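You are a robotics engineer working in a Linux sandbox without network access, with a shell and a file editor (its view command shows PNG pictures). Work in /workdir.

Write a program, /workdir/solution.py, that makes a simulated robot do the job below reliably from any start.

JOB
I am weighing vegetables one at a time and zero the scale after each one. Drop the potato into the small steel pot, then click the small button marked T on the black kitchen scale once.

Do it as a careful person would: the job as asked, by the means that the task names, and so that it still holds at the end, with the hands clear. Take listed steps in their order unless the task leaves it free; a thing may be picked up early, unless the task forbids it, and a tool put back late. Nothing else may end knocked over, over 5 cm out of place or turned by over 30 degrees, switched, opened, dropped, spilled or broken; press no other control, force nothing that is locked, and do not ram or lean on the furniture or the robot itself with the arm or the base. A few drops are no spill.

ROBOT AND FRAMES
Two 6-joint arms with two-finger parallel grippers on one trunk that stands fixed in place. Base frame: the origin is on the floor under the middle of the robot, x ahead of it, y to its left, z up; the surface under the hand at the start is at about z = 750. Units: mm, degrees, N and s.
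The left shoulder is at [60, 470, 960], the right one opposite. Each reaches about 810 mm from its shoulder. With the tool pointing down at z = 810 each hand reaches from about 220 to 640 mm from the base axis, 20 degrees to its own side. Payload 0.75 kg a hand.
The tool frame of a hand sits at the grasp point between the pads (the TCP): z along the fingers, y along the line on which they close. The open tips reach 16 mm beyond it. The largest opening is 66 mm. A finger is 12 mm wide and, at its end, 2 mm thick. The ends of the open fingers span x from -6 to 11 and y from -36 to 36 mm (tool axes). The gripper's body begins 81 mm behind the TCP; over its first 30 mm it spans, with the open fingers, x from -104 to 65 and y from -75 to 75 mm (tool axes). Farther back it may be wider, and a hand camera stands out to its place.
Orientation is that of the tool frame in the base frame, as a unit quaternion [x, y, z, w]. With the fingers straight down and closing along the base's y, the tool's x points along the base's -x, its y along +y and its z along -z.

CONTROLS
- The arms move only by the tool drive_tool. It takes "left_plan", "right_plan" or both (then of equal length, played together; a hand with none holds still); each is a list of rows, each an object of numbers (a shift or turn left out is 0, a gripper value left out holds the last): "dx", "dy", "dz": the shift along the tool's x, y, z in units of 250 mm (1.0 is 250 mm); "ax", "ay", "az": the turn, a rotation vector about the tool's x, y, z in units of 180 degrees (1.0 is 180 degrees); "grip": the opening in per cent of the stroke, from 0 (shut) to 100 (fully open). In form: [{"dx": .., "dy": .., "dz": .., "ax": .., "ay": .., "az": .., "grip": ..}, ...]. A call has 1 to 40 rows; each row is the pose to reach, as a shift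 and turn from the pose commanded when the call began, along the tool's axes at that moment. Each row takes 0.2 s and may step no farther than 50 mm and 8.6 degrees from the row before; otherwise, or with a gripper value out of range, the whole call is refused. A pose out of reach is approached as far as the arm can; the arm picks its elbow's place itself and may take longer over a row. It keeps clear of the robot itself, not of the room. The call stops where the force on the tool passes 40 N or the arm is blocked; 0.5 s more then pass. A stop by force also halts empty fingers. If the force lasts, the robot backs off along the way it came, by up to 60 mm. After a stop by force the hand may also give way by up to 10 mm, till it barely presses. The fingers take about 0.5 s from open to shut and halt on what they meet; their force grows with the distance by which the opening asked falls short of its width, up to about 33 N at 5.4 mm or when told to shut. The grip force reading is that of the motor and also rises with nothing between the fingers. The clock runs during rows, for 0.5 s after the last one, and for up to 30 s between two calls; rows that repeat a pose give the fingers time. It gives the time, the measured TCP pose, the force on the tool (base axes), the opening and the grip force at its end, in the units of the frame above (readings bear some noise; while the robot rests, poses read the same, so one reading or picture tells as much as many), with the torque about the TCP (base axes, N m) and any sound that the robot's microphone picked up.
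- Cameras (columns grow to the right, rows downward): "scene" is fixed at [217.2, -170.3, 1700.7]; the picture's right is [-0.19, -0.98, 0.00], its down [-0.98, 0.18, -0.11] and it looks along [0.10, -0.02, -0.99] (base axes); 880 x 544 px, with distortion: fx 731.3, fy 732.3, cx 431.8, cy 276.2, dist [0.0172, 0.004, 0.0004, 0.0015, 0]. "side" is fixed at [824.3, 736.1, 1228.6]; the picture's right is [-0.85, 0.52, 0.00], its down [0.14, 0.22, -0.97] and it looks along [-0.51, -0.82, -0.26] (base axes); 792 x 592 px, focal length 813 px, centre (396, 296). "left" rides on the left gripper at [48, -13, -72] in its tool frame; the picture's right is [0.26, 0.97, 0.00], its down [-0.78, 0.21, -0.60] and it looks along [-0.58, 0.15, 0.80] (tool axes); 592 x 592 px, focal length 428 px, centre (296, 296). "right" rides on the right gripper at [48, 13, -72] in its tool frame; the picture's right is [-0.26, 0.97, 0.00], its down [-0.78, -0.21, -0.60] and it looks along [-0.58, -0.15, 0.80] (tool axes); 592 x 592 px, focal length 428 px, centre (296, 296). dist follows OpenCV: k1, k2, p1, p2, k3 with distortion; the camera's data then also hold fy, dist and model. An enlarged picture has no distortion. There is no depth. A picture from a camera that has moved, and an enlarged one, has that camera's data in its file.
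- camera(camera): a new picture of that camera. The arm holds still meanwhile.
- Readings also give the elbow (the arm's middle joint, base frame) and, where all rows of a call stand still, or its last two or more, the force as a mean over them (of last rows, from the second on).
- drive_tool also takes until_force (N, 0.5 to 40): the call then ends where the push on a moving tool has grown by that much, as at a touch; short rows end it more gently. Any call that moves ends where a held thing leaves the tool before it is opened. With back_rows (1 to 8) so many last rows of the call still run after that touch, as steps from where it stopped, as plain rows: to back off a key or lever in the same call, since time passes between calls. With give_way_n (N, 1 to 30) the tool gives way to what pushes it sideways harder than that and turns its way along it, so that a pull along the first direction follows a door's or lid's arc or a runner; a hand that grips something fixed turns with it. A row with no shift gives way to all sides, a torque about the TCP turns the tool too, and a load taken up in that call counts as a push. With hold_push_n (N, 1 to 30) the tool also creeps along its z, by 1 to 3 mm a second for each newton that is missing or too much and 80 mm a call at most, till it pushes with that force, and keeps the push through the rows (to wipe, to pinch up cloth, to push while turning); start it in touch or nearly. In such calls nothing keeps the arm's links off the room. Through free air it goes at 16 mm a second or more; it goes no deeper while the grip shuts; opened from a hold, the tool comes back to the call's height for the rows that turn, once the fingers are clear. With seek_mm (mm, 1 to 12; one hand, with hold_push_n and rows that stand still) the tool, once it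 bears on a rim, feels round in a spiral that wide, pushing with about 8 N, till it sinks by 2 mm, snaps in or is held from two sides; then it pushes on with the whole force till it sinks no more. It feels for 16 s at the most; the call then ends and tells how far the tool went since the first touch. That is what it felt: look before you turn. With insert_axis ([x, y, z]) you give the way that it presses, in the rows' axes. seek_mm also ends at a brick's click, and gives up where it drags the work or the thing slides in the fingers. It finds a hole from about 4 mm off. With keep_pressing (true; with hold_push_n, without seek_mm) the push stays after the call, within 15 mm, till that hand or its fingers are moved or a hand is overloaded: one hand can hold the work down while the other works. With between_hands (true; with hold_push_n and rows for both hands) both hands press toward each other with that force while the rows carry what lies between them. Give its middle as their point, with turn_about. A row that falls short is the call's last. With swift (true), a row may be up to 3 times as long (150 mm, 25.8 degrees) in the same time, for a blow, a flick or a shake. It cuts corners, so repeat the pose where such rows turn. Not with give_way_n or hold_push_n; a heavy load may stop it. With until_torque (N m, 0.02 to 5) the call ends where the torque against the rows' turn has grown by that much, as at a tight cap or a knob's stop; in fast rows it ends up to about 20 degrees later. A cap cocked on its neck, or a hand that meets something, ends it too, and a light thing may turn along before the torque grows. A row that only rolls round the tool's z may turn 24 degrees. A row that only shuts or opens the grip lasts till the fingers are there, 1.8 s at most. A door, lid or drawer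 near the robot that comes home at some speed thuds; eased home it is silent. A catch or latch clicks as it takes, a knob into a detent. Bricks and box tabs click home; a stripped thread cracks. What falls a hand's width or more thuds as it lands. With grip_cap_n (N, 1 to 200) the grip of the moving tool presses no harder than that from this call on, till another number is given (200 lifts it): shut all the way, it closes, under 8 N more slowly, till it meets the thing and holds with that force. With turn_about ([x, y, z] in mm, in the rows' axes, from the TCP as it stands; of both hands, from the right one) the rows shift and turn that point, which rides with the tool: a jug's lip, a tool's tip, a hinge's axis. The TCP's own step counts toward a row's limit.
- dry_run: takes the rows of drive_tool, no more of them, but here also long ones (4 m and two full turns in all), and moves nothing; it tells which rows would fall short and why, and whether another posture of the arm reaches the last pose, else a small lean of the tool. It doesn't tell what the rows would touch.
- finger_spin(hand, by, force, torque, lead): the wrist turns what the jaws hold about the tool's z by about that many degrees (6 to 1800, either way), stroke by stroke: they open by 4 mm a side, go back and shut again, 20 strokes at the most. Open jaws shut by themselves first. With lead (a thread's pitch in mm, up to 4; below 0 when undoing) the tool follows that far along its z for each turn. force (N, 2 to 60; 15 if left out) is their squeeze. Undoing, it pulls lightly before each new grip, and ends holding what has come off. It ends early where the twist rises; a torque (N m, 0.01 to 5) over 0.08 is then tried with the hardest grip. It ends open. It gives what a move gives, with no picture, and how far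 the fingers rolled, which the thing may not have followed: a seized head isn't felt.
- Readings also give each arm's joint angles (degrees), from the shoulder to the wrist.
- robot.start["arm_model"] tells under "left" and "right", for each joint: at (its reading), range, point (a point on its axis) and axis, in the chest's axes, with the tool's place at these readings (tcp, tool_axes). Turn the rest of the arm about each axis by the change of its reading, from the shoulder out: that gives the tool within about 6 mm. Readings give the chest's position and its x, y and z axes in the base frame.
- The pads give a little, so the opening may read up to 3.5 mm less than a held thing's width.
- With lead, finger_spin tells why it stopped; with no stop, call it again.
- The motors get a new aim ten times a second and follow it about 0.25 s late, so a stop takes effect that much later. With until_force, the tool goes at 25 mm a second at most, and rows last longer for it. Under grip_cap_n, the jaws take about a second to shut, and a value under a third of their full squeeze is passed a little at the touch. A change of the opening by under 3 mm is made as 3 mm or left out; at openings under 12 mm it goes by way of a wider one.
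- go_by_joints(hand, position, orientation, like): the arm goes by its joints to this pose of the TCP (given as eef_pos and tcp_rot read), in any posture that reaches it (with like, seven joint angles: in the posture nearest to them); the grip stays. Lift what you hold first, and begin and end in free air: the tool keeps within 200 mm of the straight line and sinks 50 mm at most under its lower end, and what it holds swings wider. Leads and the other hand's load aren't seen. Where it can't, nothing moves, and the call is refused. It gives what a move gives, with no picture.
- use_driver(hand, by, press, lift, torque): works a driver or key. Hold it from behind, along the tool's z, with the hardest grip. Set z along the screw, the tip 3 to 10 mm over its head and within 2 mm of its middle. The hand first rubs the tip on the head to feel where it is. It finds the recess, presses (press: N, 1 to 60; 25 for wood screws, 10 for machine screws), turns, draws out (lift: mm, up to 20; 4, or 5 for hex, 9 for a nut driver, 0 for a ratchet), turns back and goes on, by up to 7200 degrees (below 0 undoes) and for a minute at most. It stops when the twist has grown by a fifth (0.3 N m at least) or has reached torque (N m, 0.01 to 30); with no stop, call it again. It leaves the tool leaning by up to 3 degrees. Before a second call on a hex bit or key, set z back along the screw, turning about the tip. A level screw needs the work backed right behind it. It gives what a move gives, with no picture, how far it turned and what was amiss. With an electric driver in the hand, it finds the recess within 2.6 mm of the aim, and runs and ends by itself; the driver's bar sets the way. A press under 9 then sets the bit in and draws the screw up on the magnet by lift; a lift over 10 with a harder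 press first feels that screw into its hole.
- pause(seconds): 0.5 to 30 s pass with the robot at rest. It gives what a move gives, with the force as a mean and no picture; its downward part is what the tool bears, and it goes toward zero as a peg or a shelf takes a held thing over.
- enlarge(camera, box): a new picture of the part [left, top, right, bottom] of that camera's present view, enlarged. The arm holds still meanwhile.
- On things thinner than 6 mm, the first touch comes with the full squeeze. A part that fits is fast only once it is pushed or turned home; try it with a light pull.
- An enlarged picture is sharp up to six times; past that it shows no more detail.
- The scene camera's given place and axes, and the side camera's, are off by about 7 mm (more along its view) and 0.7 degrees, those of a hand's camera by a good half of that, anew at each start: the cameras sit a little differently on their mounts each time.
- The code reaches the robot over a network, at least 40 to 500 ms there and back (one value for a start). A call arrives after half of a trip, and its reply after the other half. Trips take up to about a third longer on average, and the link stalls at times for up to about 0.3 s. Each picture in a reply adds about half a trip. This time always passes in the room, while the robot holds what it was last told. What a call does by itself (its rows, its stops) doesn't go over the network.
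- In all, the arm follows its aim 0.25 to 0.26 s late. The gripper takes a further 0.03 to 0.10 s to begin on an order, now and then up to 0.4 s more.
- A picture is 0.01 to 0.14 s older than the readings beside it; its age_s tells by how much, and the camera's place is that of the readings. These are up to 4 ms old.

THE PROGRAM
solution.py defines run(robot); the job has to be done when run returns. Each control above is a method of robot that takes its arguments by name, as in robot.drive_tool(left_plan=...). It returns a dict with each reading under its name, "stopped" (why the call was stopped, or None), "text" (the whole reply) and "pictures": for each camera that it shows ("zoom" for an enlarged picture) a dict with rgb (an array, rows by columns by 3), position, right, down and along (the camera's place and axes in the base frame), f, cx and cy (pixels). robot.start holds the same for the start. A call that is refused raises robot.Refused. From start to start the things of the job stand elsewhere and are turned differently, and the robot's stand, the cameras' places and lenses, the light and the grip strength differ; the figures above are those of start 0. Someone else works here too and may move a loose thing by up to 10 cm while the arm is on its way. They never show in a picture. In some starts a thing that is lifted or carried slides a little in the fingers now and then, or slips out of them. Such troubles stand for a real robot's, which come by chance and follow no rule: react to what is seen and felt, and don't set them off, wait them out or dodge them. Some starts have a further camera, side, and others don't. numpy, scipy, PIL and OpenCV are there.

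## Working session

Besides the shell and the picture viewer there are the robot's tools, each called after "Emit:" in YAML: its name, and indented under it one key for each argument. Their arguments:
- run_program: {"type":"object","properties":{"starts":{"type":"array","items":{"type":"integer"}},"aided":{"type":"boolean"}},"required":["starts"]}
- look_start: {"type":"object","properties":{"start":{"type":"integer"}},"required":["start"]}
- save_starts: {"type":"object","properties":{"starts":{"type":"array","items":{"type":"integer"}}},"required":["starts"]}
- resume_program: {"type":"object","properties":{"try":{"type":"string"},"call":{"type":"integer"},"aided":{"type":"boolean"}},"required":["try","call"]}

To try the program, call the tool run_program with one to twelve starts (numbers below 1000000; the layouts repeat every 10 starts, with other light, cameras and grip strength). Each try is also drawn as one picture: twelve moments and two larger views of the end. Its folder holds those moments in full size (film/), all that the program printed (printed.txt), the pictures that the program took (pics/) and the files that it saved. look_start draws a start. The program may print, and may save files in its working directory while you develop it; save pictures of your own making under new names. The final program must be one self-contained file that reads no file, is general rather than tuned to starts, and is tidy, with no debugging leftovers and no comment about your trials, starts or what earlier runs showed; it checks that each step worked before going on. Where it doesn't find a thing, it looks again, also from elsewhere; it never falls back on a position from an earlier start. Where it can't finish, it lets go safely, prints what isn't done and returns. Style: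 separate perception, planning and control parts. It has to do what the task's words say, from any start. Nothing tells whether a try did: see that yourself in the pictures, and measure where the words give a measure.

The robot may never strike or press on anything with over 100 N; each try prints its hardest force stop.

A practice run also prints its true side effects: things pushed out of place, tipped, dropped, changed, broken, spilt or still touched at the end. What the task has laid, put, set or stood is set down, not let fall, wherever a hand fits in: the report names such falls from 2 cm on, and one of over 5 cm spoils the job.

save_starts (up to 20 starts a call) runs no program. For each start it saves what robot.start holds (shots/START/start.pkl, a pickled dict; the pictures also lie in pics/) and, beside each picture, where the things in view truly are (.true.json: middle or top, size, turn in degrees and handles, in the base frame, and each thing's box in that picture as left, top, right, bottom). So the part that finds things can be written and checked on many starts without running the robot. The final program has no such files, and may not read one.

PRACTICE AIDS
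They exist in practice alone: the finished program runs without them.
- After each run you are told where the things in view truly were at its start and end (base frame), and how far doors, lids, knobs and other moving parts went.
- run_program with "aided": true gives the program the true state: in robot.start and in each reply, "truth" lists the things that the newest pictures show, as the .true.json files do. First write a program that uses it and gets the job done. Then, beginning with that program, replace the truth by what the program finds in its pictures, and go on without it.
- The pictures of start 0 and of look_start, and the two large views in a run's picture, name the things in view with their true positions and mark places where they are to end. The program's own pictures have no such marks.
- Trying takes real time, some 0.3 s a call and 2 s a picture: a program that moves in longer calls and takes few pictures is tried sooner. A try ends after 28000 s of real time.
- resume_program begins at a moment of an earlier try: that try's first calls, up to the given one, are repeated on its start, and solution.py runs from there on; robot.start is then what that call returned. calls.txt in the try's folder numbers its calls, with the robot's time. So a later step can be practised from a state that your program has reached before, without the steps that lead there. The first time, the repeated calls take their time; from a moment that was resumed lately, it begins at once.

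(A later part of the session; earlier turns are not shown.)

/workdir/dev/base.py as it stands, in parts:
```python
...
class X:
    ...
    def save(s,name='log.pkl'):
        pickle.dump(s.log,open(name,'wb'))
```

```bash
cd /workdir && cat dev/p2_planning.py dev/p3_control.py
```

```text
# ======================================================================================
# Planning: from the places of things to poses of a hand
# ======================================================================================

HOVER_Z, HIGH_Z = POT_RIM_Z + 85.0, 1010.0
GREATEST_STRETCH, FAR_REACH = 596.0, 660.0
AMPLE_ROOM = 14.0

# The pot stands in a hand's way when its middle is nearer than this to the button or the potato.
POT_BERTH = 118.0
# Open fingers meet the flange this far from the pot's middle; a push starts a run-up before that.
PUSH_TOUCH, PUSH_RUN_UP, PUSH_LENGTH = 76.0, 20.0, 36.0


class Setback(Exception):
    """A step did not go as planned; the robot has to look anew."""


class NoRoom(Setback):
    """No pose for a step keeps the hand clear of the things."""


def box_distance(*excess):
    """Signed distance to a box, from how far points lie beyond each pair of its faces."""
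    excess = np.stack(np.broadcast_arrays(*excess))
    return np.linalg.norm(np.maximum(excess, 0), axis=0) + np.minimum(excess.max(axis=0), 0)


@dataclass
class World:
    """What is known of the table; None stands for a thing not found."""
    potato: Pose = None
    potato_in_pot: bool = False
    pot: np.ndarray = None
    scale: Pose = None
    mill: np.ndarray = None
    trays: np.ndarray = None

    def shift(self, shift):
        """Move everything sideways, as when one camera's findings are matched to another's."""
        shift = shift * [1, 1, 0]
        self.potato = self.potato and self.potato.shifted(shift)
        self.scale = self.scale and self.scale.shifted(shift)
        self.pot, self.mill, self.trays = (None if places is None else places + shift[:places.shape[-1]]
                                           for places in (self.pot, self.mill, self.trays))

    def resting_z(self, place):
        """The height of the potato's middle if it lay at a place."""
        on_scale = self.scale is not None and (np.abs(self.scale.local(place)[:2]) < SCALE_HALF).all()
        return (SCALE_TOP_Z if on_scale else TABLE_Z) + POTATO_HEIGHT / 2

    def room(self, points, into_pot=False):
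        """How far points keep off the things, beyond the margin that each thing needs."""
        x, y, z = np.moveaxis(points, -1, 0)
        rooms = [box_distance(x - STAND_FRONT_X, z - STAND_TOP_Z) - 12]
        if self.pot is not None:
            radius, height = np.hypot(x - self.pot[0], y - self.pot[1]), z - self.pot[2]
            if into_pot:
                rooms += [box_distance(POT_MOUTH_RADIUS - radius, height) - 2]
            else:
                rooms += [box_distance(radius - POT_MOUTH_RADIUS - 1, height) - 4,
                          box_distance(radius - POT_RIM_RADIUS, np.abs(height + 2) - 2) - 6]
        if self.scale is not None:
            along, across, height = np.moveaxis(self.scale.local(points), -1, 0)
            rooms += [box_distance(np.abs(along) - SCALE_HALF[0], np.abs(across) - SCALE_HALF[1], height) - 3]
        if self.mill is not None:
            radius = np.hypot(x - self.mill[0], y - self.mill[1])
            rooms += [box_distance(radius - MILL_RADIUS, z - MILL_TOP_Z) - 6]
        if self.trays is not None:
            distance, _ = cKDTree(self.trays).query(points[..., :2], distance_upper_bound=80)
            rooms += [box_distance(np.minimum(distance, 80) - 10, z - TRAY_TOP_Z) - 8]
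        return np.min(rooms, axis=0)


class ArmModel:
    """One arm's kinematics, from the robot's own description of it."""

    def __init__(self, start, hand):
        model = {key: np.array(value, float) for key, value in start["arm_model"][hand].items()}
        chest = Pose(np.array(start["chest position"]), np.array(start["chest axes"]).T)
        self.hand = hand
        self.moving = model["range"][:, 1] > model["range"][:, 0]
        self.at, self.limits = model["at"][self.moving], model["range"][self.moving]
        self.points = chest.place(model["point"][self.moving])
        self.axes = unit(model["axis"][self.moving] @ chest.rotation.T)
        tool_axes = Rotation.from_matrix(chest.rotation @ model["tool_axes"].T).as_matrix()
        self.tool = Pose(chest.place(model["tcp"]), tool_axes)
        self.shoulder = self.points[1]

    def forward(self, joints):
        """The tool's pose and the Jacobian."""
        rotation, shift, axes, points = np.eye(3), np.zeros(3), [], []
        for step, axis, point in zip(turn(self.axes * (joints - self.at)[:, None]), self.axes, self.points):
            axes.append(rotation @ axis)
            points.append(rotation @ point + shift)
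            shift = shift + rotation @ (point - step @ point)
            rotation = rotation @ step
        pose = Pose(rotation @ self.tool.position + shift, rotation @ self.tool.rotation)
        return pose, np.hstack([np.radians(np.cross(axes, pose.position - points)), axes]).T

    def solve(self, pose, joints):
        """The joints near the given ones that bring the tool to a pose, or None."""
        for _ in range(40):
            reached, jacobian = self.forward(joints)
            miss = np.r_[pose.position - reached.position, turn_between(reached.rotation, pose.rotation)]
            if np.abs(miss).max() < 0.01:
                return joints
            step = np.linalg.lstsq(jacobian, miss, rcond=None)[0]
            joints = joints + step * min(1.0, 15 / np.abs(step).max())
        return None

    def posture(self, pose):
        """The joints for a pose, with the elbow up, the wrist bent down and limits to spare; or None."""
        joints = self.at.copy()
        joints[0] += self.axes[0, 2] * (heading(pose.backed(WRIST_BACK).position - self.shoulder)
                                        - heading(self.tool.position - self.shoulder))
        joints[5] += self.axes[5, 2] * (pose.yaw - self.forward(joints)[0].yaw)
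        joints = self.solve(pose, joints)
        if joints is None:
            return None
        joints = (joints + 180) % 360 - 180
        return joints if self.spare(joints) > 2.5 and joints[4] > 15 and abs(joints[3]) < 90 else None

    def spare(self, joints):
        """How far the joints keep off their limits."""
        return np.minimum(joints - self.limits[:, 0], self.limits[:, 1] - joints).min()

    def strain(self, pose):
        """A cost that grows as a pose nears the end of the arm's range; infinite beyond it."""
        joints = self.posture(pose)
        if joints is None:
            return np.inf
        return (max(8 - self.spare(joints), 0) / 2.5) ** 2 + (max(28 - joints[4], 0) / 6) ** 2

    def reaches(self, positions, rotations):
        wrists = positions - WRIST_BACK * rotations[..., 2]
        return np.linalg.norm(wrists - self.shoulder, axis=-1) < GREATEST_STRETCH

    def line(self, joints, goal, shares):
        """Poses on the straight way to a goal; the tool turns as it would joint by joint."""
        start, goal_joints = self.forward(joints)[0], self.posture(goal)
        if goal_joints is None:
            raise Setback(f"the {self.hand} arm can't reach the next pose")
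        for share in shares:
            between = joints + share * (goal_joints - joints)
            position = start.position + share * (goal.position - start.position)
            yield Pose(position, self.forward(between)[0].rotation), between


def heading(vector):
    return np.degrees(np.arctan2(vector[1], vector[0]))


def orientations(yaws, leans):
    """Tool orientations with the housing toward each yaw and the fingers leaning any way."""
    ways = circle(0, 1, 24)
    fingers = np.vstack([-UP] + [np.sin(lean) * ways - np.cos(lean) * UP for lean in np.radians(leans)])
    angles = np.radians(yaws)
    ahead = np.stack([np.cos(angles), np.sin(angles), 0 * angles], axis=1)
    y = unit(np.cross(ahead[:, None], fingers))
    z = np.broadcast_to(fingers, y.shape)
    return np.stack([np.cross(y, z), y, z], axis=-1).reshape(-1, 3, 3), np.repeat(yaws, len(fingers))


def lean_of(rotations):
    return np.degrees(np.arccos(np.clip(-rotations[..., 2, 2], -1, 1)))


def hover_distance(positions, rotations):
    return np.maximum((HOVER_Z - positions[..., 2]) / -rotations[..., 2, 2], 0)


def is_low(pose):
    return pose.position[2] < HOVER_Z - 12


def hover_over(pose):
    """The pose drawn back along the fingers till it is above the pot."""
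    return pose.backed(hover_distance(pose.position, pose.rotation))


def choose_pose(world, model, now, positions, rotations, costs, body, into_pot=False):
    """The cheapest pose that the arm reaches along the fingers with room for the hand.

    A hand that is already on its way down is loath to turn. Gives the pose and its cost,
    or None and infinity.
    """
    turning = np.degrees(Rotation.from_matrix(rotations @ now.rotation.T).magnitude())
    costs = costs + (6.0 if is_low(now) else 0.8) * np.minimum(turning / 14, 1) ** 2 + turning / 180
    ways_in = -hover_distance(positions, rotations)[:, None] * rotations[..., 2]
    in_reach = model.reaches(positions, rotations) & model.reaches(positions + ways_in, rotations)
    table_room = positions[:, 2] + (rotations[:, 2] @ HAND_CORNERS.T).min(axis=1) - TABLE_Z - 16
    order = [k for k in np.argsort(costs) if in_reach[k] and table_room[k] > 0 and np.isfinite(costs[k])]

    best, best_cost = None, np.inf
    for batch in np.array_split(np.array(order, int), len(order) // 60 + 1):
        if len(batch) == 0 or costs[batch[0]] >= best_cost:
            break
        points = positions[batch, None] + body @ rotations[batch].transpose(0, 2, 1)
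        room = np.min([world.room(points + share * ways_in[batch, None], into_pot).min(axis=1)
                       for share in (0, 0.12, 0.3, 0.55, 1)] + [table_room[batch]], axis=0)
        totals = np.where(room > 0, costs[batch] + 8 * np.maximum(1 - room / AMPLE_ROOM, 0) ** 2, np.inf)
        for total, k in sorted(zip(totals, batch)):
            if total >= best_cost:
                break
            pose = Pose(positions[k], rotations[k])
            total += max(model.strain(pose), model.strain(hover_over(pose)))
            if total < best_cost:
                best, best_cost = pose, total
    return best, best_cost


def plan_grasp(world, model, now):
    """Jaws across the potato's length and past its middle, with the tips just off the table.

    If the arm falls short, the pose is drawn in toward the shoulder, at a high cost.
    """
    potato, skews = world.potato, np.arange(-30, 31, 10)
    rotations, yaws = orientations(potato.yaw + np.r_[skews, skews + 180], np.arange(5, 51, 5))
    skew = (yaws - potato.yaw + 90) % 180 - 90
    roll = np.degrees(np.arcsin(np.abs(rotations[:, 2, 1])))

    tips = np.vstack([finger_points(side, FULL_OPENING, [0]) for side in (-1, 1)]) - [TIP_X, 0, 0]
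    lowest_tip = (rotations[:, 2] @ tips.T).min(axis=1) + POTATO_HEIGHT / 2
    ahead = np.maximum((5.0 - lowest_tip) / -rotations[:, 2, 2], 2.0)
    positions = potato.position - TIP_X * rotations[..., 0] - ahead[:, None] * rotations[..., 2]
    costs = (lean_of(rotations) / 20) ** 2 + (roll / 14) ** 2 + (skew / 14) ** 2 + ((ahead - 2) / 4) ** 2
    costs[ahead > 12] = np.inf

    body = hand_points(model.hand, FULL_OPENING)
    offsets = np.repeat([0.0, -6.0, 6.0, -11.0, 11.0], len(costs))
    positions = np.tile(positions, (5, 1)) + offsets[:, None] * potato.rotation[:, 0]
    rotations, costs = np.tile(rotations, (5, 1, 1)), np.tile(costs, 5) + (offsets / 4) ** 2
    inward = unit((model.shoulder - potato.position) * [1, 1, 0])
    for shortfall in (0, 15, 30) if gap(model.shoulder, potato.position) > FAR_REACH else (0,):
        pose, cost = choose_pose(world, model, now, positions + shortfall * inward, rotations, costs, body)
        if pose is not None:
            return pose, cost + 2 * shortfall
    return None, np.inf


def plan_release(world, model, now, opening):
    """The held potato in the middle of the pot, as deep as the opened fingers fit."""
    rotations, _ = orientations(now.yaw + np.arange(0, 360, 15), np.arange(4, 25, 4))
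    depths = np.repeat([28.0, 20.0, 12.0, 4.0], len(rotations))
    rotations = np.tile(rotations, (4, 1, 1))
    middle = np.array([TIP_X, 0, 0]) - 0.7 * depths[:, None] * UP
    positions = world.pot - 0.3 * depths[:, None] * UP - np.einsum("nij,nj->ni", rotations, middle)
    costs = (lean_of(rotations) / 10) ** 2 + (28 - depths) / 8
    body = np.vstack([hand_points(model.hand, opening), HELD_POTATO])
    return choose_pose(world, model, now, positions, rotations, costs, body, into_pot=True)


def plan_set_down(world, model, now, grasp, other_shoulder):
    """The held potato back on the table as it lay, on a free spot near the other arm."""
    spots = lattice(np.arange(270.0, 451, 20), np.arange(-40.0, 131, 15), [grasp.position[2] + 1]).reshape(-1, 3)
    rotations = np.repeat(turn(np.arange(-90, 91, 15)[:, None] * UP) @ grasp.rotation, len(spots), axis=0)
    positions = np.tile(spots, (len(rotations) // len(spots), 1))
    cramped = np.maximum(75 - world.room(positions), 0)
    costs = np.linalg.norm(positions - other_shoulder, axis=1) / 25 + (cramped / 15) ** 2
    body = np.vstack([hand_points(model.hand, FULL_OPENING), HELD_POTATO[:-1]])
    return choose_pose(world, model, now, positions, rotations, costs, body)


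def plan_press(world, model, now, clearance):
    """Shut fingers poised clearance over the T button, leaning away from the pot if it is near."""
    button = world.scale.place(BUTTON_TOP)
    toward_pot = heading(world.pot - button)
    rotations, yaws = orientations(toward_pot + np.arange(-90, 91, 15), np.arange(5, 51, 5))
    tips = np.vstack([finger_points(side, 0, [0]) for side in (-1, 1)])
    heights = rotations[:, 2] @ tips.T
    weights = np.exp(heights.min(axis=1, keepdims=True) - heights)
    touching = weights @ tips / weights.sum(axis=1, keepdims=True)
    positions = button + clearance * UP - np.einsum("nij,nj->ni", rotations, touching)

    costs = (lean_of(rotations) / 18) ** 2 + ((yaws - toward_pot) / 45) ** 2
    body = hand_points(model.hand, 0, from_height=20)
    return choose_pose(world, model, now, positions, rotations, costs, np.vstack([body, body + clearance * UP]))


def plan_push(world, model, now):
    """Open fingers behind the pot's flange, to slide it along the scale off the button or the potato."""
    places = np.array([world.scale.place(BUTTON_TOP)] + ([world.potato.position] if world.potato else []))

    def crowding(pot):
        return max(POT_BERTH - min(gap(pot, place) for place in places), 0)

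    rotations = turn(np.arange(0, 360, 15)[:, None] * UP) @ FINGERS_DOWN
    ends = world.pot - PUSH_LENGTH * rotations[..., 0]
    left = np.array([crowding(end) for end in ends])
    overhang = np.maximum(np.abs(world.scale.local(ends)[:, :2]) - (SCALE_HALF - [60, 45]), 0).sum(axis=1)
    costs = np.where((left < crowding(world.pot) - 12) & (overhang < 15), left / 3 + (overhang / 5) ** 2, np.inf)
    positions = world.pot + (PUSH_TOUCH + PUSH_RUN_UP) * rotations[..., 0] - 2 * UP
    return choose_pose(world, model, now, positions, rotations, costs, hand_points(model.hand, FULL_OPENING))


def raised(model, pose):
    """A pose lifted over everything on the table, and drawn in till the arm reaches it."""
    pose = pose.shifted(max(HIGH_Z - pose.position[2], 0) * UP)
    while not model.reaches(pose.position, pose.rotation):
        pose = pose.shifted(5 * unit((model.shoulder - pose.position) * [1, 1, 0]))
    return pose


def plan_route(world, model, joints, goal):
    """The stops on a free way between two poses that lie above the pot."""
    body = np.vstack([hand_points(model.hand, FULL_OPENING), HELD_POTATO])
    way = np.array([pose.place(body) for pose, _ in model.line(joints, goal, np.linspace(0, 1, 25))])
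    room = world.room(way).min(axis=1)
    if room.min() >= min(AMPLE_ROOM, room[0], room[-1]) - 1:
        return [goal]
    return [raised(model, model.forward(joints)[0]), raised(model, goal), goal]


def misalignment(pose, goal):
    """How far a goal is from lying straight ahead along the fingers; up to 1 is lined up."""
    offset = goal.local(pose.position)
    aside = np.linalg.norm(offset[:2]) / max(11.0, 3 - 0.1 * offset[2])
    return max(aside, np.linalg.norm(turn_between(pose.rotation, goal.rotation)) / 9)


# ======================================================================================
# Control: moving an arm and taking pictures
# ======================================================================================

# A joint starts to move only once its aim leads it by this much, because of friction.
JOINT_PLAY = np.array([0.12, 0.9, 0.45, 0.08, 0.23, 0.2])
RESTING_LEAD = np.array([0.0, 0.45, 0.0, 0.0, 0.0, 0.0])
ROW_SHIFT, ROW_TURN, CALL_ROWS = 25.0, 4.5, 32
GENTLE_ROW_SHIFT = 10.0
GRIP_FORCE = 20.0


class Arm:
    """One arm: its readings, its moves with the joints' play made up for, and its camera."""

    def __init__(self, robot, hand):
        self.robot, self.hand = robot, hand
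        self.model = ArmModel(robot.start, hand)
        self.readings = robot.start
        self.lead = RESTING_LEAD
        self.clicks = 0
        self.mount = Mount(View(robot.start["pictures"][hand]), self.pose)
        self.learn_mount(self.mount.view)

    @property
    def pose(self):
        return Pose(np.array(self.readings[f"{self.hand}_eef_pos"]),
                    Rotation.from_quat(self.readings[f"{self.hand}_tcp_rot"]).as_matrix())

    @property
    def joints(self):
        read = np.array(self.readings[f"{self.hand}_joint angles"])[self.model.moving]
        solved = self.model.solve(self.pose, read)
        return read if solved is None else solved

    @property
    def opening(self):
        return self.readings[f"{self.hand}_opening"]

    @property
    def just_clicked(self):
        return "click" in str(self.readings.get("heard"))

    def hulls(self):
        """Convex bodies that hold the hand and the arm's links."""
        cube = lattice(*[(-1, 1)] * 3).reshape(-1, 3)
        boxes = [self.pose.place((low + high) / 2 + cube * ((high - low) / 2 + 8))
                 for low, high in np.array(HAND_BOXES)]
        fingers = [self.pose.place(finger_points(side, self.opening, (0, 56, 90))) for side in (-1, 1)]
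        knots = [self.pose.backed(WRIST_BACK).position, self.readings[f"{self.hand}_elbow"], self.model.shoulder]
        return boxes + fingers + [np.vstack([first + 40 * cube, second + 40 * cube])
                                  for first, second in zip(knots, knots[1:])]

    def learn_mount(self, view):
        if self.opening > FULL_OPENING - 1:
            self.mount.learn(view)

    def look(self):
        """The hand camera's view from its true seat, with the fingers blocked out."""
        view = View(self.robot.camera(camera=self.hand)["pictures"][self.hand])
        self.learn_mount(view)
        return without_fingers(view.remounted(self.mount.error), self.pose, self.opening)

    def drive(self, rows, **options):
        self.readings = self.robot.drive_tool(**{f"{self.hand}_plan": rows}, **options)
        self.clicks += self.just_clicked

    def set_opening(self, opening):
        """Open or shut the jaws, with a grip that is firm but not full."""
        if abs(self.opening - opening) > 2.5:
            self.drive([{"grip": float(min(100 * opening / FULL_OPENING, 100))}] * 3, grip_cap_n=GRIP_FORCE)

    def follow(self, way):
        """Drive along (pose, rough joints) pairs, a row for each; False if it was stopped."""
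        first = joints = self.joints
        aim, lead, rows = self.model.forward(joints + self.lead)[0], self.lead, []
        travel = np.zeros(6)
        for pose, rough in way:
            following = self.model.solve(pose, rough)
            if following is None:
                raise Setback(f"the {self.hand} arm's way leaves its reach")
            lead = np.clip(lead + np.clip(6 * (following - joints), -JOINT_PLAY, JOINT_PLAY), -JOINT_PLAY, JOINT_PLAY)
            joints, travel = following, np.maximum(travel, np.abs(following - first))
            target = self.model.forward(joints + lead)[0]
            twist = turn_between(aim.rotation, target.rotation) @ aim.rotation
            values = np.r_[aim.local(target.position) / 250, twist / 180]
            rows.append(dict(zip(("dx", "dy", "dz", "ax", "ay", "az"), map(float, values))))

        self.drive(rows + rows[-1:])
        if self.readings["stopped"]:
            self.lead = RESTING_LEAD
            return False
        sliding = (np.abs(lead) >= JOINT_PLAY) & (np.abs(self.joints - first) > 0.1)
        self.lead = np.where(sliding, lead, np.clip(lead + joints - self.joints, -JOINT_PLAY, JOINT_PLAY))
        return True

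    def move(self, goal, row_shift=ROW_SHIFT, tolerance=8.0):
        """Go straight to a pose, with up to two corrections to come within tolerance; none after a click."""
        for _ in range(3):
            rows = np.inf
            while rows > CALL_ROWS:
                rows = self.rows_to(goal, row_shift)
                shares = np.linspace(0, 1, rows + 1)[1:CALL_ROWS + 1]
                if not self.follow(self.model.line(self.joints, goal, shares)):
                    raise Setback(f"the {self.hand} arm was stopped on its way")
            if np.linalg.norm(self.pose.position - goal.position) < tolerance or self.just_clicked:
                return
        if np.linalg.norm(self.pose.position - goal.position) > tolerance + 8:
            raise Setback(f"the {self.hand} arm did not get to its goal")

    def rows_to(self, goal, row_shift):
        turns = [pose.rotation for pose, _ in self.model.line(self.joints, goal, np.linspace(0, 1, 9))]
        turning = 8 * max(np.linalg.norm(turn_between(*pair)) for pair in zip(turns, turns[1:]))
        distance = np.linalg.norm(goal.position - self.pose.position)
        return int(np.ceil(max(distance / row_shift, turning / ROW_TURN, 2)))

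    def tap(self, depth):
        """Aim depth straight down and come back at once; the soft joints bound the push."""
        start, joints = self.pose, self.joints
        depths = np.r_[np.linspace(0, depth, int(depth / 4) + 1)[1:], depth, depth / 2, 0, -8]
        self.follow((start.shifted(-down * UP), joints) for down in depths)
```

Emit:
run_program:
  starts: [64,65,66,67,68,69,70,71,72,73,74,75]
  aided: false

```text
start 64: the program ran to its end; ended at 143 s after 69 calls; force stops 0; side effects: none; picture: runs/021_start64/film.png
truly, at the start (base frame, mm): potato middle [369.0, 92.0, 772.0], turned -73.0 degrees; small steel pot middle [438.0, -60.0, 808.0], turned -90.0 degrees; kitchen scale tare button middle [334.0, -115.0, 769.0], slid to -0.0 (shut 0.0, open 2.0); spice mill crank middle [566.0, -100.0, 909.0], turned to 0.0 degrees (shut 0.0, open 360.0); kitchen scale middle [420.0, -60.0, 759.0], turned -90.0 degrees; steel plate middle [530.0, -340.0, 762.0], turned 102.0 degrees; box spice mill middle [630.0, -100.0, 816.0], turned 180.0 degrees; spice mill drawer middle [630.0, -78.0, 774.0], slid to 0.0 (shut 0.0, open 70.0); steel bowl middle [580.0, -390.0, 773.0], turned 157.0 degrees
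truly, at the end (base frame, mm): potato middle [444.0, -59.0, 794.0], turned -66.0 degrees; small steel pot middle [438.0, -60.0, 808.0], turned -90.0 degrees; kitchen scale tare button middle [334.0, -115.0, 769.0], slid to -0.0 (shut 0.0, open 2.0); steel plate middle [530.0, -340.0, 762.0], turned 102.0 degrees; steel bowl middle [580.0, -390.0, 773.0], turned 157.0 degrees; spice mill crank middle [566.0, -100.0, 909.0], turned to 0.0 degrees (shut 0.0, open 360.0); kitchen scale middle [420.0, -60.0, 759.0], turned -90.0 degrees
truly, parts that move: kitchen scale tare button slides from 0 (shut) to 2 (open) mm: -0 at the start, -0 to -0 on the way, -0 at the end; spice mill crank turns from 0 (shut) to 360 (open) degrees: 0 at the start, 0 to 0 on the way, 0 at the end; spice mill drawer slides from 0 (shut) to 70 (open) mm: 0 at the start, 0 to 0 on the way, 0 at the end
Done: the potato is in the pot and the T button was clicked once.

start 65: the program ran to its end; ended at 122 s after 61 calls; force stops 0; side effects: none; picture: runs/021_start65/film.png
truly, at the start (base frame, mm): potato middle [568.0, -3.0, 772.0], turned 173.0 degrees; small steel pot middle [488.0, -160.0, 808.0], turned -90.0 degrees; kitchen scale tare button middle [384.0, -215.0, 769.0], slid to -0.0 (shut 0.0, open 2.0); spice mill crank middle [616.0, -200.0, 909.0], turned to 0.0 degrees (shut 0.0, open 360.0); kitchen scale middle [470.0, -160.0, 759.0], turned -90.0 degrees; steel plate middle [580.0, -440.0, 762.0], turned 102.0 degrees; box spice mill middle [680.0, -200.0, 816.0], turned 180.0 degrees; steel bowl middle [630.0, -490.0, 773.0], turned 157.0 degrees; spice mill drawer middle [680.0, -178.0, 774.0], slid to 0.0 (shut 0.0, open 70.0)
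truly, at the end (base frame, mm): potato middle [493.0, -160.0, 794.0], turned 87.0 degrees; small steel pot middle [488.0, -160.0, 808.0], turned -90.0 degrees; kitchen scale tare button middle [384.0, -215.0, 769.0], slid to -0.0 (shut 0.0, open 2.0); spice mill crank middle [616.0, -200.0, 909.0], turned to 0.0 degrees (shut 0.0, open 360.0); kitchen scale middle [470.0, -160.0, 759.0], turned -90.0 degrees; steel plate middle [580.0, -440.0, 762.0], turned 102.0 degrees; steel bowl middle [630.0, -490.0, 773.0], turned 157.0 degrees
truly, parts that move: kitchen scale tare button slides from 0 (shut) to 2 (open) mm: -0 at the start, -0 to -0 on the way, -0 at the end; spice mill crank turns from 0 (shut) to 360 (open) degrees: 0 at the start, 0 to 0 on the way, 0 at the end; spice mill drawer slides from 0 (shut) to 70 (open) mm: 0 at the start, 0 to 0 on the way, 0 at the end
Done: the potato is in the pot and the T button was clicked once.

start 66: the program ran to its end; ended at 79 s after 44 calls; force stops 0; side effects: none; picture: runs/021_start66/film.png
truly, at the start (base frame, mm): potato middle [341.0, 42.0, 772.0], turned -93.0 degrees; small steel pot middle [438.0, -110.0, 808.0], turned -90.0 degrees; kitchen scale tare button middle [334.0, -165.0, 769.0], slid to -0.0 (shut 0.0, open 2.0); spice mill crank middle [566.0, -150.0, 909.0], turned to 0.0 degrees (shut 0.0, open 360.0); kitchen scale middle [420.0, -110.0, 759.0], turned -90.0 degrees; box spice mill middle [630.0, -150.0, 816.0], turned 180.0 degrees
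truly, at the end (base frame, mm): potato middle [418.0, -119.0, 795.0], turned -92.0 degrees; small steel pot middle [438.0, -110.0, 808.0], turned -90.0 degrees; kitchen scale tare button middle [334.0, -165.0, 769.0], slid to -0.0 (shut 0.0, open 2.0); steel plate middle [530.0, -390.0, 762.0], turned 102.0 degrees; spice mill crank middle [566.0, -150.0, 909.0], turned to 0.0 degrees (shut 0.0, open 360.0); steel bowl middle [580.0, -440.0, 773.0], turned 157.0 degrees; kitchen scale middle [420.0, -110.0, 759.0], turned -90.0 degrees
truly, parts that move: kitchen scale tare button slides from 0 (shut) to 2 (open) mm: -0 at the start, -0 to -0 on the way, -0 at the end; spice mill crank turns from 0 (shut) to 360 (open) degrees: 0 at the start, 0 to 0 on the way, 0 at the end; spice mill drawer slides from 0 (shut) to 70 (open) mm: 0 at the start, 0 to 0 on the way, 0 at the end
Done: the potato is in the pot and the T button was clicked once.

start 67: the program ran to its end; ended at 115 s after 67 calls; force stops 0; side effects: none; picture: runs/021_start67/film.png
truly, at the start (base frame, mm): potato middle [488.0, 56.0, 772.0], turned 8.0 degrees; small steel pot middle [438.0, -110.0, 808.0], turned -90.0 degrees; kitchen scale tare button middle [334.0, -165.0, 769.0], slid to -0.0 (shut 0.0, open 2.0); spice mill crank middle [566.0, -150.0, 909.0], turned to 0.0 degrees (shut 0.0, open 360.0); kitchen scale middle [420.0, -110.0, 759.0], turned -90.0 degrees; box spice mill middle [630.0, -150.0, 816.0], turned 180.0 degrees; spice mill drawer middle [630.0, -128.0, 774.0], slid to 0.0 (shut 0.0, open 70.0)
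truly, at the end (base frame, mm): potato middle [445.0, -114.0, 794.0], turned 18.0 degrees; small steel pot middle [438.0, -110.0, 808.0], turned -90.0 degrees; kitchen scale tare button middle [334.0, -165.0, 769.0], slid to -0.0 (shut 0.0, open 2.0); steel plate middle [530.0, -390.0, 762.0], turned 102.0 degrees; spice mill crank middle [566.0, -150.0, 909.0], turned to 0.0 degrees (shut 0.0, open 360.0); steel bowl middle [580.0, -440.0, 773.0], turned 157.0 degrees; kitchen scale middle [420.0, -110.0, 759.0], turned -90.0 degrees
truly, parts that move: kitchen scale tare button slides from 0 (shut) to 2 (open) mm: -0 at the start, -0 to -0 on the way, -0 at the end; spice mill crank turns from 0 (shut) to 360 (open) degrees: 0 at the start, 0 to 0 on the way, 0 at the end; spice mill drawer slides from 0 (shut) to 70 (open) mm: 0 at the start, 0 to 0 on the way, 0 at the end
Done: the potato is in the pot and the T button was clicked once.

start 68: the program ran to its end; ended at 89 s after 45 calls; force stops 0; side effects: none; picture: runs/021_start68/film.png
truly, at the start (base frame, mm): potato middle [433.0, -23.0, 772.0], turned 12.0 degrees; small steel pot middle [438.0, -160.0, 808.0], turned -90.0 degrees; kitchen scale tare button middle [334.0, -215.0, 769.0], slid to -0.0 (shut 0.0, open 2.0); spice mill crank middle [566.0, -200.0, 909.0], turned to 0.0 degrees (shut 0.0, open 360.0); kitchen scale middle [420.0, -160.0, 759.0], turned -90.0 degrees; box spice mill middle [630.0, -200.0, 816.0], turned 180.0 degrees; steel plate middle [530.0, -440.0, 762.0], turned 102.0 degrees; spice mill drawer middle [630.0, -178.0, 774.0], slid to 0.0 (shut 0.0, open 70.0); steel bowl middle [580.0, -490.0, 773.0], turned 157.0 degrees
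truly, at the end (base frame, mm): potato middle [431.0, -176.0, 795.0], turned 22.0 degrees; small steel pot middle [438.0, -160.0, 808.0], turned -90.0 degrees; kitchen scale tare button middle [334.0, -215.0, 769.0], slid to -0.0 (shut 0.0, open 2.0); spice mill crank middle [566.0, -200.0, 909.0], turned to 0.0 degrees (shut 0.0, open 360.0); steel plate middle [530.0, -440.0, 762.0], turned 102.0 degrees; kitchen scale middle [420.0, -160.0, 759.0], turned -90.0 degrees; steel bowl middle [580.0, -490.0, 773.0], turned 157.0 degrees; box spice mill middle [630.0, -200.0, 816.0], turned 180.0 degrees
truly, parts that move: kitchen scale tare button slides from 0 (shut) to 2 (open) mm: -0 at the start, -0 to -0 on the way, -0 at the end; spice mill crank turns from 0 (shut) to 360 (open) degrees: 0 at the start, 0 to 0 on the way, 0 at the end; spice mill drawer slides from 0 (shut) to 70 (open) mm: 0 at the start, 0 to 0 on the way, 0 at the end
Done: the potato is in the pot and the T button was clicked once.

start 69: the program ran to its end; ended at 67 s after 43 calls; force stops 0; side effects: none; picture: runs/021_start69/film.png
truly, at the start (base frame, mm): potato middle [298.0, 37.0, 772.0], turned -68.0 degrees; small steel pot middle [438.0, -110.0, 808.0], turned -90.0 degrees; kitchen scale tare button middle [334.0, -165.0, 769.0], slid to -0.0 (shut 0.0, open 2.0); spice mill crank middle [566.0, -150.0, 909.0], turned to 0.0 degrees (shut 0.0, open 360.0); steel plate middle [530.0, -390.0, 762.0], turned 102.0 degrees; kitchen scale middle [420.0, -110.0, 759.0], turned -90.0 degrees; steel bowl middle [580.0, -440.0, 773.0], turned 157.0 degrees; box spice mill middle [630.0, -150.0, 816.0], turned 180.0 degrees; spice mill drawer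 middle [630.0, -128.0, 774.0], slid to 0.0 (shut 0.0, open 70.0)
truly, at the end (base frame, mm): potato middle [435.0, -112.0, 794.0], turned -65.0 degrees; small steel pot middle [438.0, -110.0, 808.0], turned -90.0 degrees; kitchen scale tare button middle [334.0, -165.0, 769.0], slid to -0.0 (shut 0.0, open 2.0); spice mill crank middle [566.0, -150.0, 909.0], turned to 0.0 degrees (shut 0.0, open 360.0); steel plate middle [530.0, -390.0, 762.0], turned 102.0 degrees; steel bowl middle [580.0, -440.0, 773.0], turned 157.0 degrees; kitchen scale middle [420.0, -110.0, 759.0], turned -90.0 degrees
truly, parts that move: kitchen scale tare button slides from 0 (shut) to 2 (open) mm: -0 at the start, -0 to -0 on the way, -0 at the end; spice mill crank turns from 0 (shut) to 360 (open) degrees: 0 at the start, 0 to 0 on the way, 0 at the end; spice mill drawer slides from 0 (shut) to 70 (open) mm: 0 at the start, 0 to 0 on the way, 0 at the end
Done: the potato is in the pot and the T button was clicked once.

start 70: the program ran to its end; ended at 90 s after 45 calls; force stops 0; side effects: none; picture: runs/021_start70/film.png
truly, at the start (base frame, mm): potato middle [404.0, -23.0, 772.0], turned -170.0 degrees; small steel pot middle [438.0, -160.0, 808.0], turned -90.0 degrees; kitchen scale tare button middle [334.0, -215.0, 769.0], slid to -0.0 (shut 0.0, open 2.0); spice mill crank middle [566.0, -200.0, 909.0], turned to 0.0 degrees (shut 0.0, open 360.0); kitchen scale middle [420.0, -160.0, 759.0], turned -90.0 degrees; steel plate middle [530.0, -440.0, 762.0], turned 102.0 degrees; steel bowl middle [580.0, -490.0, 773.0], turned 157.0 degrees; box spice mill middle [630.0, -200.0, 816.0], turned 180.0 degrees
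truly, at the end (base frame, mm): potato middle [437.0, -175.0, 795.0], turned -148.0 degrees; small steel pot middle [438.0, -160.0, 808.0], turned -90.0 degrees; kitchen scale tare button middle [334.0, -215.0, 769.0], slid to -0.0 (shut 0.0, open 2.0); spice mill crank middle [566.0, -200.0, 909.0], turned to 0.0 degrees (shut 0.0, open 360.0); steel plate middle [530.0, -440.0, 762.0], turned 102.0 degrees; kitchen scale middle [420.0, -160.0, 759.0], turned -90.0 degrees; steel bowl middle [580.0, -490.0, 773.0], turned 157.0 degrees; box spice mill middle [630.0, -200.0, 816.0], turned 180.0 degrees
truly, parts that move: kitchen scale tare button slides from 0 (shut) to 2 (open) mm: -0 at the start, -0 to -0 on the way, -0 at the end; spice mill crank turns from 0 (shut) to 360 (open) degrees: 0 at the start, 0 to 0 on the way, 0 at the end; spice mill drawer slides from 0 (shut) to 70 (open) mm: 0 at the start, 0 to 0 on the way, 0 at the end
Done: the potato is in the pot and the T button was clicked once.

start 71: the program ran to its end; ended at 75 s after 48 calls; force stops 0; side effects: none; picture: runs/021_start71/film.png
truly, at the start (base frame, mm): potato middle [278.0, 43.0, 772.0], turned 5.0 degrees; small steel pot middle [388.0, -110.0, 808.0], turned -90.0 degrees; kitchen scale tare button middle [284.0, -165.0, 769.0], slid to -0.0 (shut 0.0, open 2.0); spice mill crank middle [516.0, -150.0, 909.0], turned to 0.0 degrees (shut 0.0, open 360.0); kitchen scale middle [370.0, -110.0, 759.0], turned -90.0 degrees; steel plate middle [480.0, -390.0, 762.0], turned 102.0 degrees; steel bowl middle [530.0, -440.0, 773.0], turned 157.0 degrees; box spice mill middle [580.0, -150.0, 816.0], turned 180.0 degrees; spice mill drawer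 middle [580.0, -128.0, 774.0], slid to 0.0 (shut 0.0, open 70.0)
truly, at the end (base frame, mm): potato middle [389.0, -104.0, 794.0], turned 22.0 degrees; small steel pot middle [388.0, -110.0, 808.0], turned -90.0 degrees; kitchen scale tare button middle [284.0, -165.0, 769.0], slid to -0.0 (shut 0.0, open 2.0); spice mill crank middle [516.0, -150.0, 909.0], turned to 0.0 degrees (shut 0.0, open 360.0); steel plate middle [480.0, -390.0, 762.0], turned 102.0 degrees; steel bowl middle [530.0, -440.0, 773.0], turned 157.0 degrees; kitchen scale middle [370.0, -110.0, 759.0], turned -90.0 degrees; box spice mill middle [580.0, -150.0, 816.0], turned 180.0 degrees; spice mill drawer middle [580.0, -128.0, 774.0], slid to 0.0 (shut 0.0, open 70.0)
truly, parts that move: kitchen scale tare button slides from 0 (shut) to 2 (open) mm: -0 at the start, -0 to -0 on the way, -0 at the end; spice mill crank turns from 0 (shut) to 360 (open) degrees: 0 at the start, 0 to 0 on the way, 0 at the end; spice mill drawer slides from 0 (shut) to 70 (open) mm: 0 at the start, 0 to 0 on the way, 0 at the end
Looking again: the potato is off its expected place.
Done: the potato is in the pot and the T button was clicked once.

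start 72: the program ran to its end; ended at 141 s after 83 calls; force stops 0; side effects: none; picture: runs/021_start72/film.png
truly, at the start (base frame, mm): potato middle [467.0, 41.0, 772.0], turned 88.0 degrees; small steel pot middle [388.0, -110.0, 808.0], turned -90.0 degrees; kitchen scale tare button middle [284.0, -165.0, 769.0], slid to -0.0 (shut 0.0, open 2.0); spice mill crank middle [516.0, -150.0, 909.0], turned to 0.0 degrees (shut 0.0, open 360.0); kitchen scale middle [370.0, -110.0, 759.0], turned -90.0 degrees; box spice mill middle [580.0, -150.0, 816.0], turned 180.0 degrees; steel plate middle [480.0, -390.0, 762.0], turned 102.0 degrees; spice mill drawer middle [580.0, -128.0, 774.0], slid to 0.0 (shut 0.0, open 70.0); steel bowl middle [530.0, -440.0, 773.0], turned 157.0 degrees
truly, at the end (base frame, mm): potato middle [392.0, -108.0, 794.0], turned 87.0 degrees; small steel pot middle [388.0, -110.0, 808.0], turned -90.0 degrees; kitchen scale tare button middle [284.0, -165.0, 769.0], slid to -0.0 (shut 0.0, open 2.0); spice mill crank middle [516.0, -150.0, 909.0], turned to 0.0 degrees (shut 0.0, open 360.0); steel plate middle [480.0, -390.0, 762.0], turned 102.0 degrees; steel bowl middle [530.0, -440.0, 773.0], turned 157.0 degrees; kitchen scale middle [370.0, -110.0, 759.0], turned -90.0 degrees; box spice mill middle [580.0, -150.0, 816.0], turned 180.0 degrees
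truly, parts that move: kitchen scale tare button slides from 0 (shut) to 2 (open) mm: -0 at the start, -0 to -0 on the way, -0 at the end; spice mill crank turns from 0 (shut) to 360 (open) degrees: 0 at the start, 0 to 0 on the way, 0 at the end; spice mill drawer slides from 0 (shut) to 70 (open) mm: 0 at the start, 0 to 0 on the way, 0 at the end
Looking again: the potato is off its expected place.
Looking again: the potato is off its expected place.
Done: the potato is in the pot and the T button was clicked once.

start 73: the program ran to its end; ended at 78 s after 45 calls; force stops 0; side effects: none; picture: runs/021_start73/film.png
truly, at the start (base frame, mm): potato middle [378.0, 33.0, 772.0], turned 15.0 degrees; small steel pot middle [388.0, -110.0, 808.0], turned -90.0 degrees; kitchen scale tare button middle [284.0, -165.0, 769.0], slid to -0.0 (shut 0.0, open 2.0); spice mill crank middle [516.0, -150.0, 909.0], turned to 0.0 degrees (shut 0.0, open 360.0); kitchen scale middle [370.0, -110.0, 759.0], turned -90.0 degrees; box spice mill middle [580.0, -150.0, 816.0], turned 180.0 degrees; steel plate middle [480.0, -390.0, 762.0], turned 102.0 degrees; spice mill drawer middle [580.0, -128.0, 774.0], slid to 0.0 (shut 0.0, open 70.0); steel bowl middle [530.0, -440.0, 773.0], turned 157.0 degrees
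truly, at the end (base frame, mm): potato middle [398.0, -131.0, 795.0], turned 19.0 degrees; small steel pot middle [388.0, -110.0, 808.0], turned -90.0 degrees; kitchen scale tare button middle [284.0, -165.0, 769.0], slid to -0.0 (shut 0.0, open 2.0); spice mill crank middle [516.0, -150.0, 909.0], turned to 0.0 degrees (shut 0.0, open 360.0); steel plate middle [480.0, -390.0, 762.0], turned 102.0 degrees; steel bowl middle [530.0, -440.0, 773.0], turned 157.0 degrees; kitchen scale middle [370.0, -110.0, 759.0], turned -90.0 degrees; box spice mill middle [580.0, -150.0, 816.0], turned 180.0 degrees
truly, parts that move: kitchen scale tare button slides from 0 (shut) to 2 (open) mm: -0 at the start, -0 to -0 on the way, -0 at the end; spice mill crank turns from 0 (shut) to 360 (open) degrees: 0 at the start, 0 to 0 on the way, 0 at the end; spice mill drawer slides from 0 (shut) to 70 (open) mm: 0 at the start, 0 to 0 on the way, 0 at the end
Looking again: the potato is off its expected place.
Done: the potato is in the pot and the T button was clicked once.

start 74: the program ran to its end; ended at 163 s after 86 calls; force stops 0; side effects: none; picture: runs/021_start74/film.png
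truly, at the start (base frame, mm): potato middle [369.0, 92.0, 772.0], turned -73.0 degrees; small steel pot middle [438.0, -60.0, 808.0], turned -90.0 degrees; kitchen scale tare button middle [334.0, -115.0, 769.0], slid to -0.0 (shut 0.0, open 2.0); spice mill crank middle [566.0, -100.0, 909.0], turned to 0.0 degrees (shut 0.0, open 360.0); kitchen scale middle [420.0, -60.0, 759.0], turned -90.0 degrees
truly, at the end (base frame, mm): potato middle [443.0, -69.0, 794.0], turned -68.0 degrees; small steel pot middle [438.0, -60.0, 808.0], turned -90.0 degrees; kitchen scale tare button middle [334.0, -115.0, 769.0], slid to -0.0 (shut 0.0, open 2.0); steel plate middle [530.0, -340.0, 762.0], turned 102.0 degrees; steel bowl middle [580.0, -390.0, 773.0], turned 157.0 degrees; spice mill crank middle [566.0, -100.0, 909.0], turned to 0.0 degrees (shut 0.0, open 360.0); kitchen scale middle [420.0, -60.0, 759.0], turned -90.0 degrees
truly, parts that move: kitchen scale tare button slides from 0 (shut) to 2 (open) mm: -0 at the start, -0 to -0 on the way, -0 at the end; spice mill crank turns from 0 (shut) to 360 (open) degrees: 0 at the start, 0 to 0 on the way, 0 at the end; spice mill drawer slides from 0 (shut) to 70 (open) mm: 0 at the start, 0 to 0 on the way, 0 at the end
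Looking again: the potato is off its expected place.
Looking again: the potato is off its expected place.
Done: the potato is in the pot and the T button was clicked once.

start 75: the program ran to its end; ended at 115 s after 62 calls; force stops 0; side effects: none; picture: runs/021_start75/film.png
truly, at the start (base frame, mm): potato middle [568.0, -3.0, 772.0], turned 173.0 degrees; small steel pot middle [488.0, -160.0, 808.0], turned -90.0 degrees; kitchen scale tare button middle [384.0, -215.0, 769.0], slid to -0.0 (shut 0.0, open 2.0); spice mill crank middle [616.0, -200.0, 909.0], turned to 0.0 degrees (shut 0.0, open 360.0); kitchen scale middle [470.0, -160.0, 759.0], turned -90.0 degrees; steel plate middle [580.0, -440.0, 762.0], turned 102.0 degrees; box spice mill middle [680.0, -200.0, 816.0], turned 180.0 degrees; spice mill drawer middle [680.0, -178.0, 774.0], slid to 0.0 (shut 0.0, open 70.0); steel bowl middle [630.0, -490.0, 773.0], turned 157.0 degrees
truly, at the end (base frame, mm): potato middle [489.0, -161.0, 794.0], turned 97.0 degrees; small steel pot middle [488.0, -160.0, 808.0], turned -90.0 degrees; kitchen scale tare button middle [384.0, -215.0, 769.0], slid to -0.0 (shut 0.0, open 2.0); spice mill crank middle [616.0, -200.0, 909.0], turned to 0.0 degrees (shut 0.0, open 360.0); kitchen scale middle [470.0, -160.0, 759.0], turned -90.0 degrees; steel plate middle [580.0, -440.0, 762.0], turned 102.0 degrees; steel bowl middle [630.0, -490.0, 773.0], turned 157.0 degrees
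truly, parts that move: kitchen scale tare button slides from 0 (shut) to 2 (open) mm: -0 at the start, -0 to -0 on the way, -0 at the end; spice mill crank turns from 0 (shut) to 360 (open) degrees: 0 at the start, 0 to 0 on the way, 0 at the end; spice mill drawer slides from 0 (shut) to 70 (open) mm: 0 at the start, 0 to 0 on the way, 0 at the end
Looking again: the potato is off its expected place.
Done: the potato is in the pot and the T button was clicked once.
```

```bash
cd /workdir && ls runs/021_start64 runs/021_start64/film | head -40; tail -14 runs/021_start64/calls.txt | cut -c1-260; ls runs/021_start64/pics | tail; cat dev/S.sh
```

```text
runs/021_start64:
calls.txt
film
film.png
pics
printed.txt
solution.py

runs/021_start64/film:
00_0s.png
01_7s.png
02_23s.png
03_32s.png
04_50s.png
05_61s.png
06_75s.png
07_80s.png
08_100s.png
09_114s.png
10_133s.png
11_143s.png
56 114.2 s camera
57 117.9 s drive_tool
58 118.4 s camera
59 122.6 s drive_tool
60 124.7 s drive_tool
61 125.2 s camera
62 126.0 s camera
63 128.4 s drive_tool
64 130.0 s drive_tool
65 132.9 s drive_tool
66 136.0 s drive_tool
67 137.9 s drive_tool
68 138.4 s camera
69 142.7 s drive_tool
070_right.json
070_right.png
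072_right.json
072_right.png
076_right.json
076_right.png
077_scene.json
077_scene.png
084_right.json
084_right.png
#!/bin/bash
# one line for each run: clicks, stops, last display reading, measured scale height, lowest calibration trust
for d in /workdir/runs/$1*; do f=$d/log.txt
echo "$(basename $d) clicks=$(grep -c heard=click $f) other=$(grep -o 'heard=[a-z]*' $f | grep -v 'click\|heard=$' | tr '\n' ' ') stops=$(grep -c 'stop=stop' $f) $(grep display_reads $f | tail -1 | cut -c5-28) z=$(grep 'find_scale: \[' $f | awk '{gsub(/[\[\]]/," "); printf "%d ",$4}') trust=$(grep mount_error $f | tail -n +3 | sed 's/.*), \([0-9.]*\)).*/\1/' | sort -n | head -1) looks=$(grep -c camera $f)"
done
```

View /workdir/runs/021_start64/film.png

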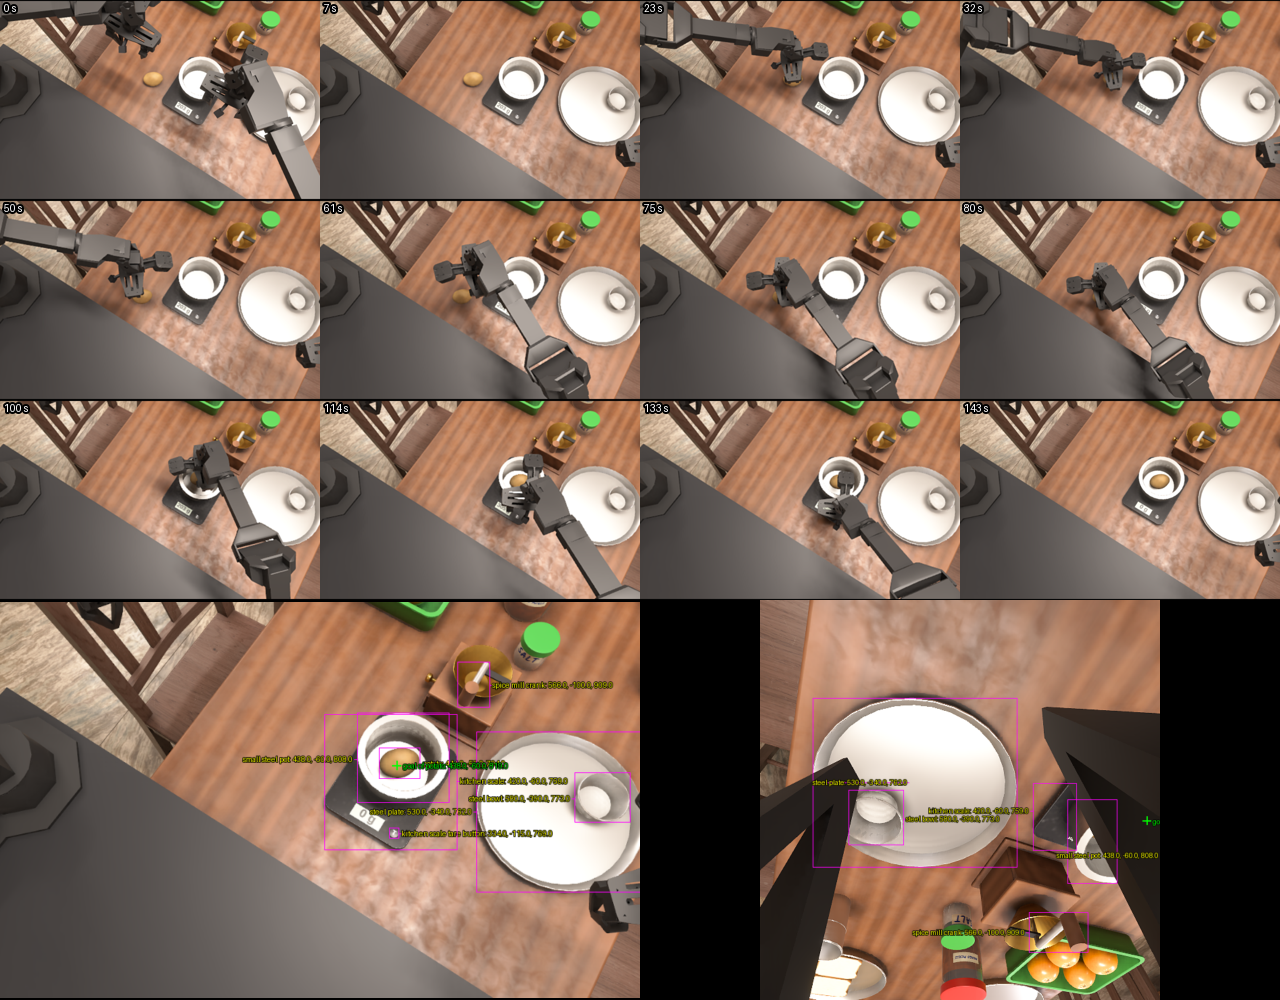

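```bash
cd /workdir && cat > dev/ends.py <<'EOF'
import sys, glob, os
from PIL import Image, ImageDraw
runs = sorted(glob.glob(f'/workdir/runs/{sys.argv[1]}_*'))
W=400
sheet = Image.new('RGB',(4*W,((len(runs)+3)//4)*W))
for k,r in enumerate(runs):
    f = sorted(glob.glob(r+'/pics/*_right.png'))[-1]
    im = Image.open(f).convert('RGB').resize((W,W),Image.LANCZOS)
    ImageDraw.Draw(im).text((4,4),os.path.basename(r),fill=(255,255,0))
    sheet.paste(im,((k%4)*W,(k//4)*W))
sheet.save('/workdir/dev/ends.png')
EOF
python dev/ends.py 021
```

```text
(no output)
```

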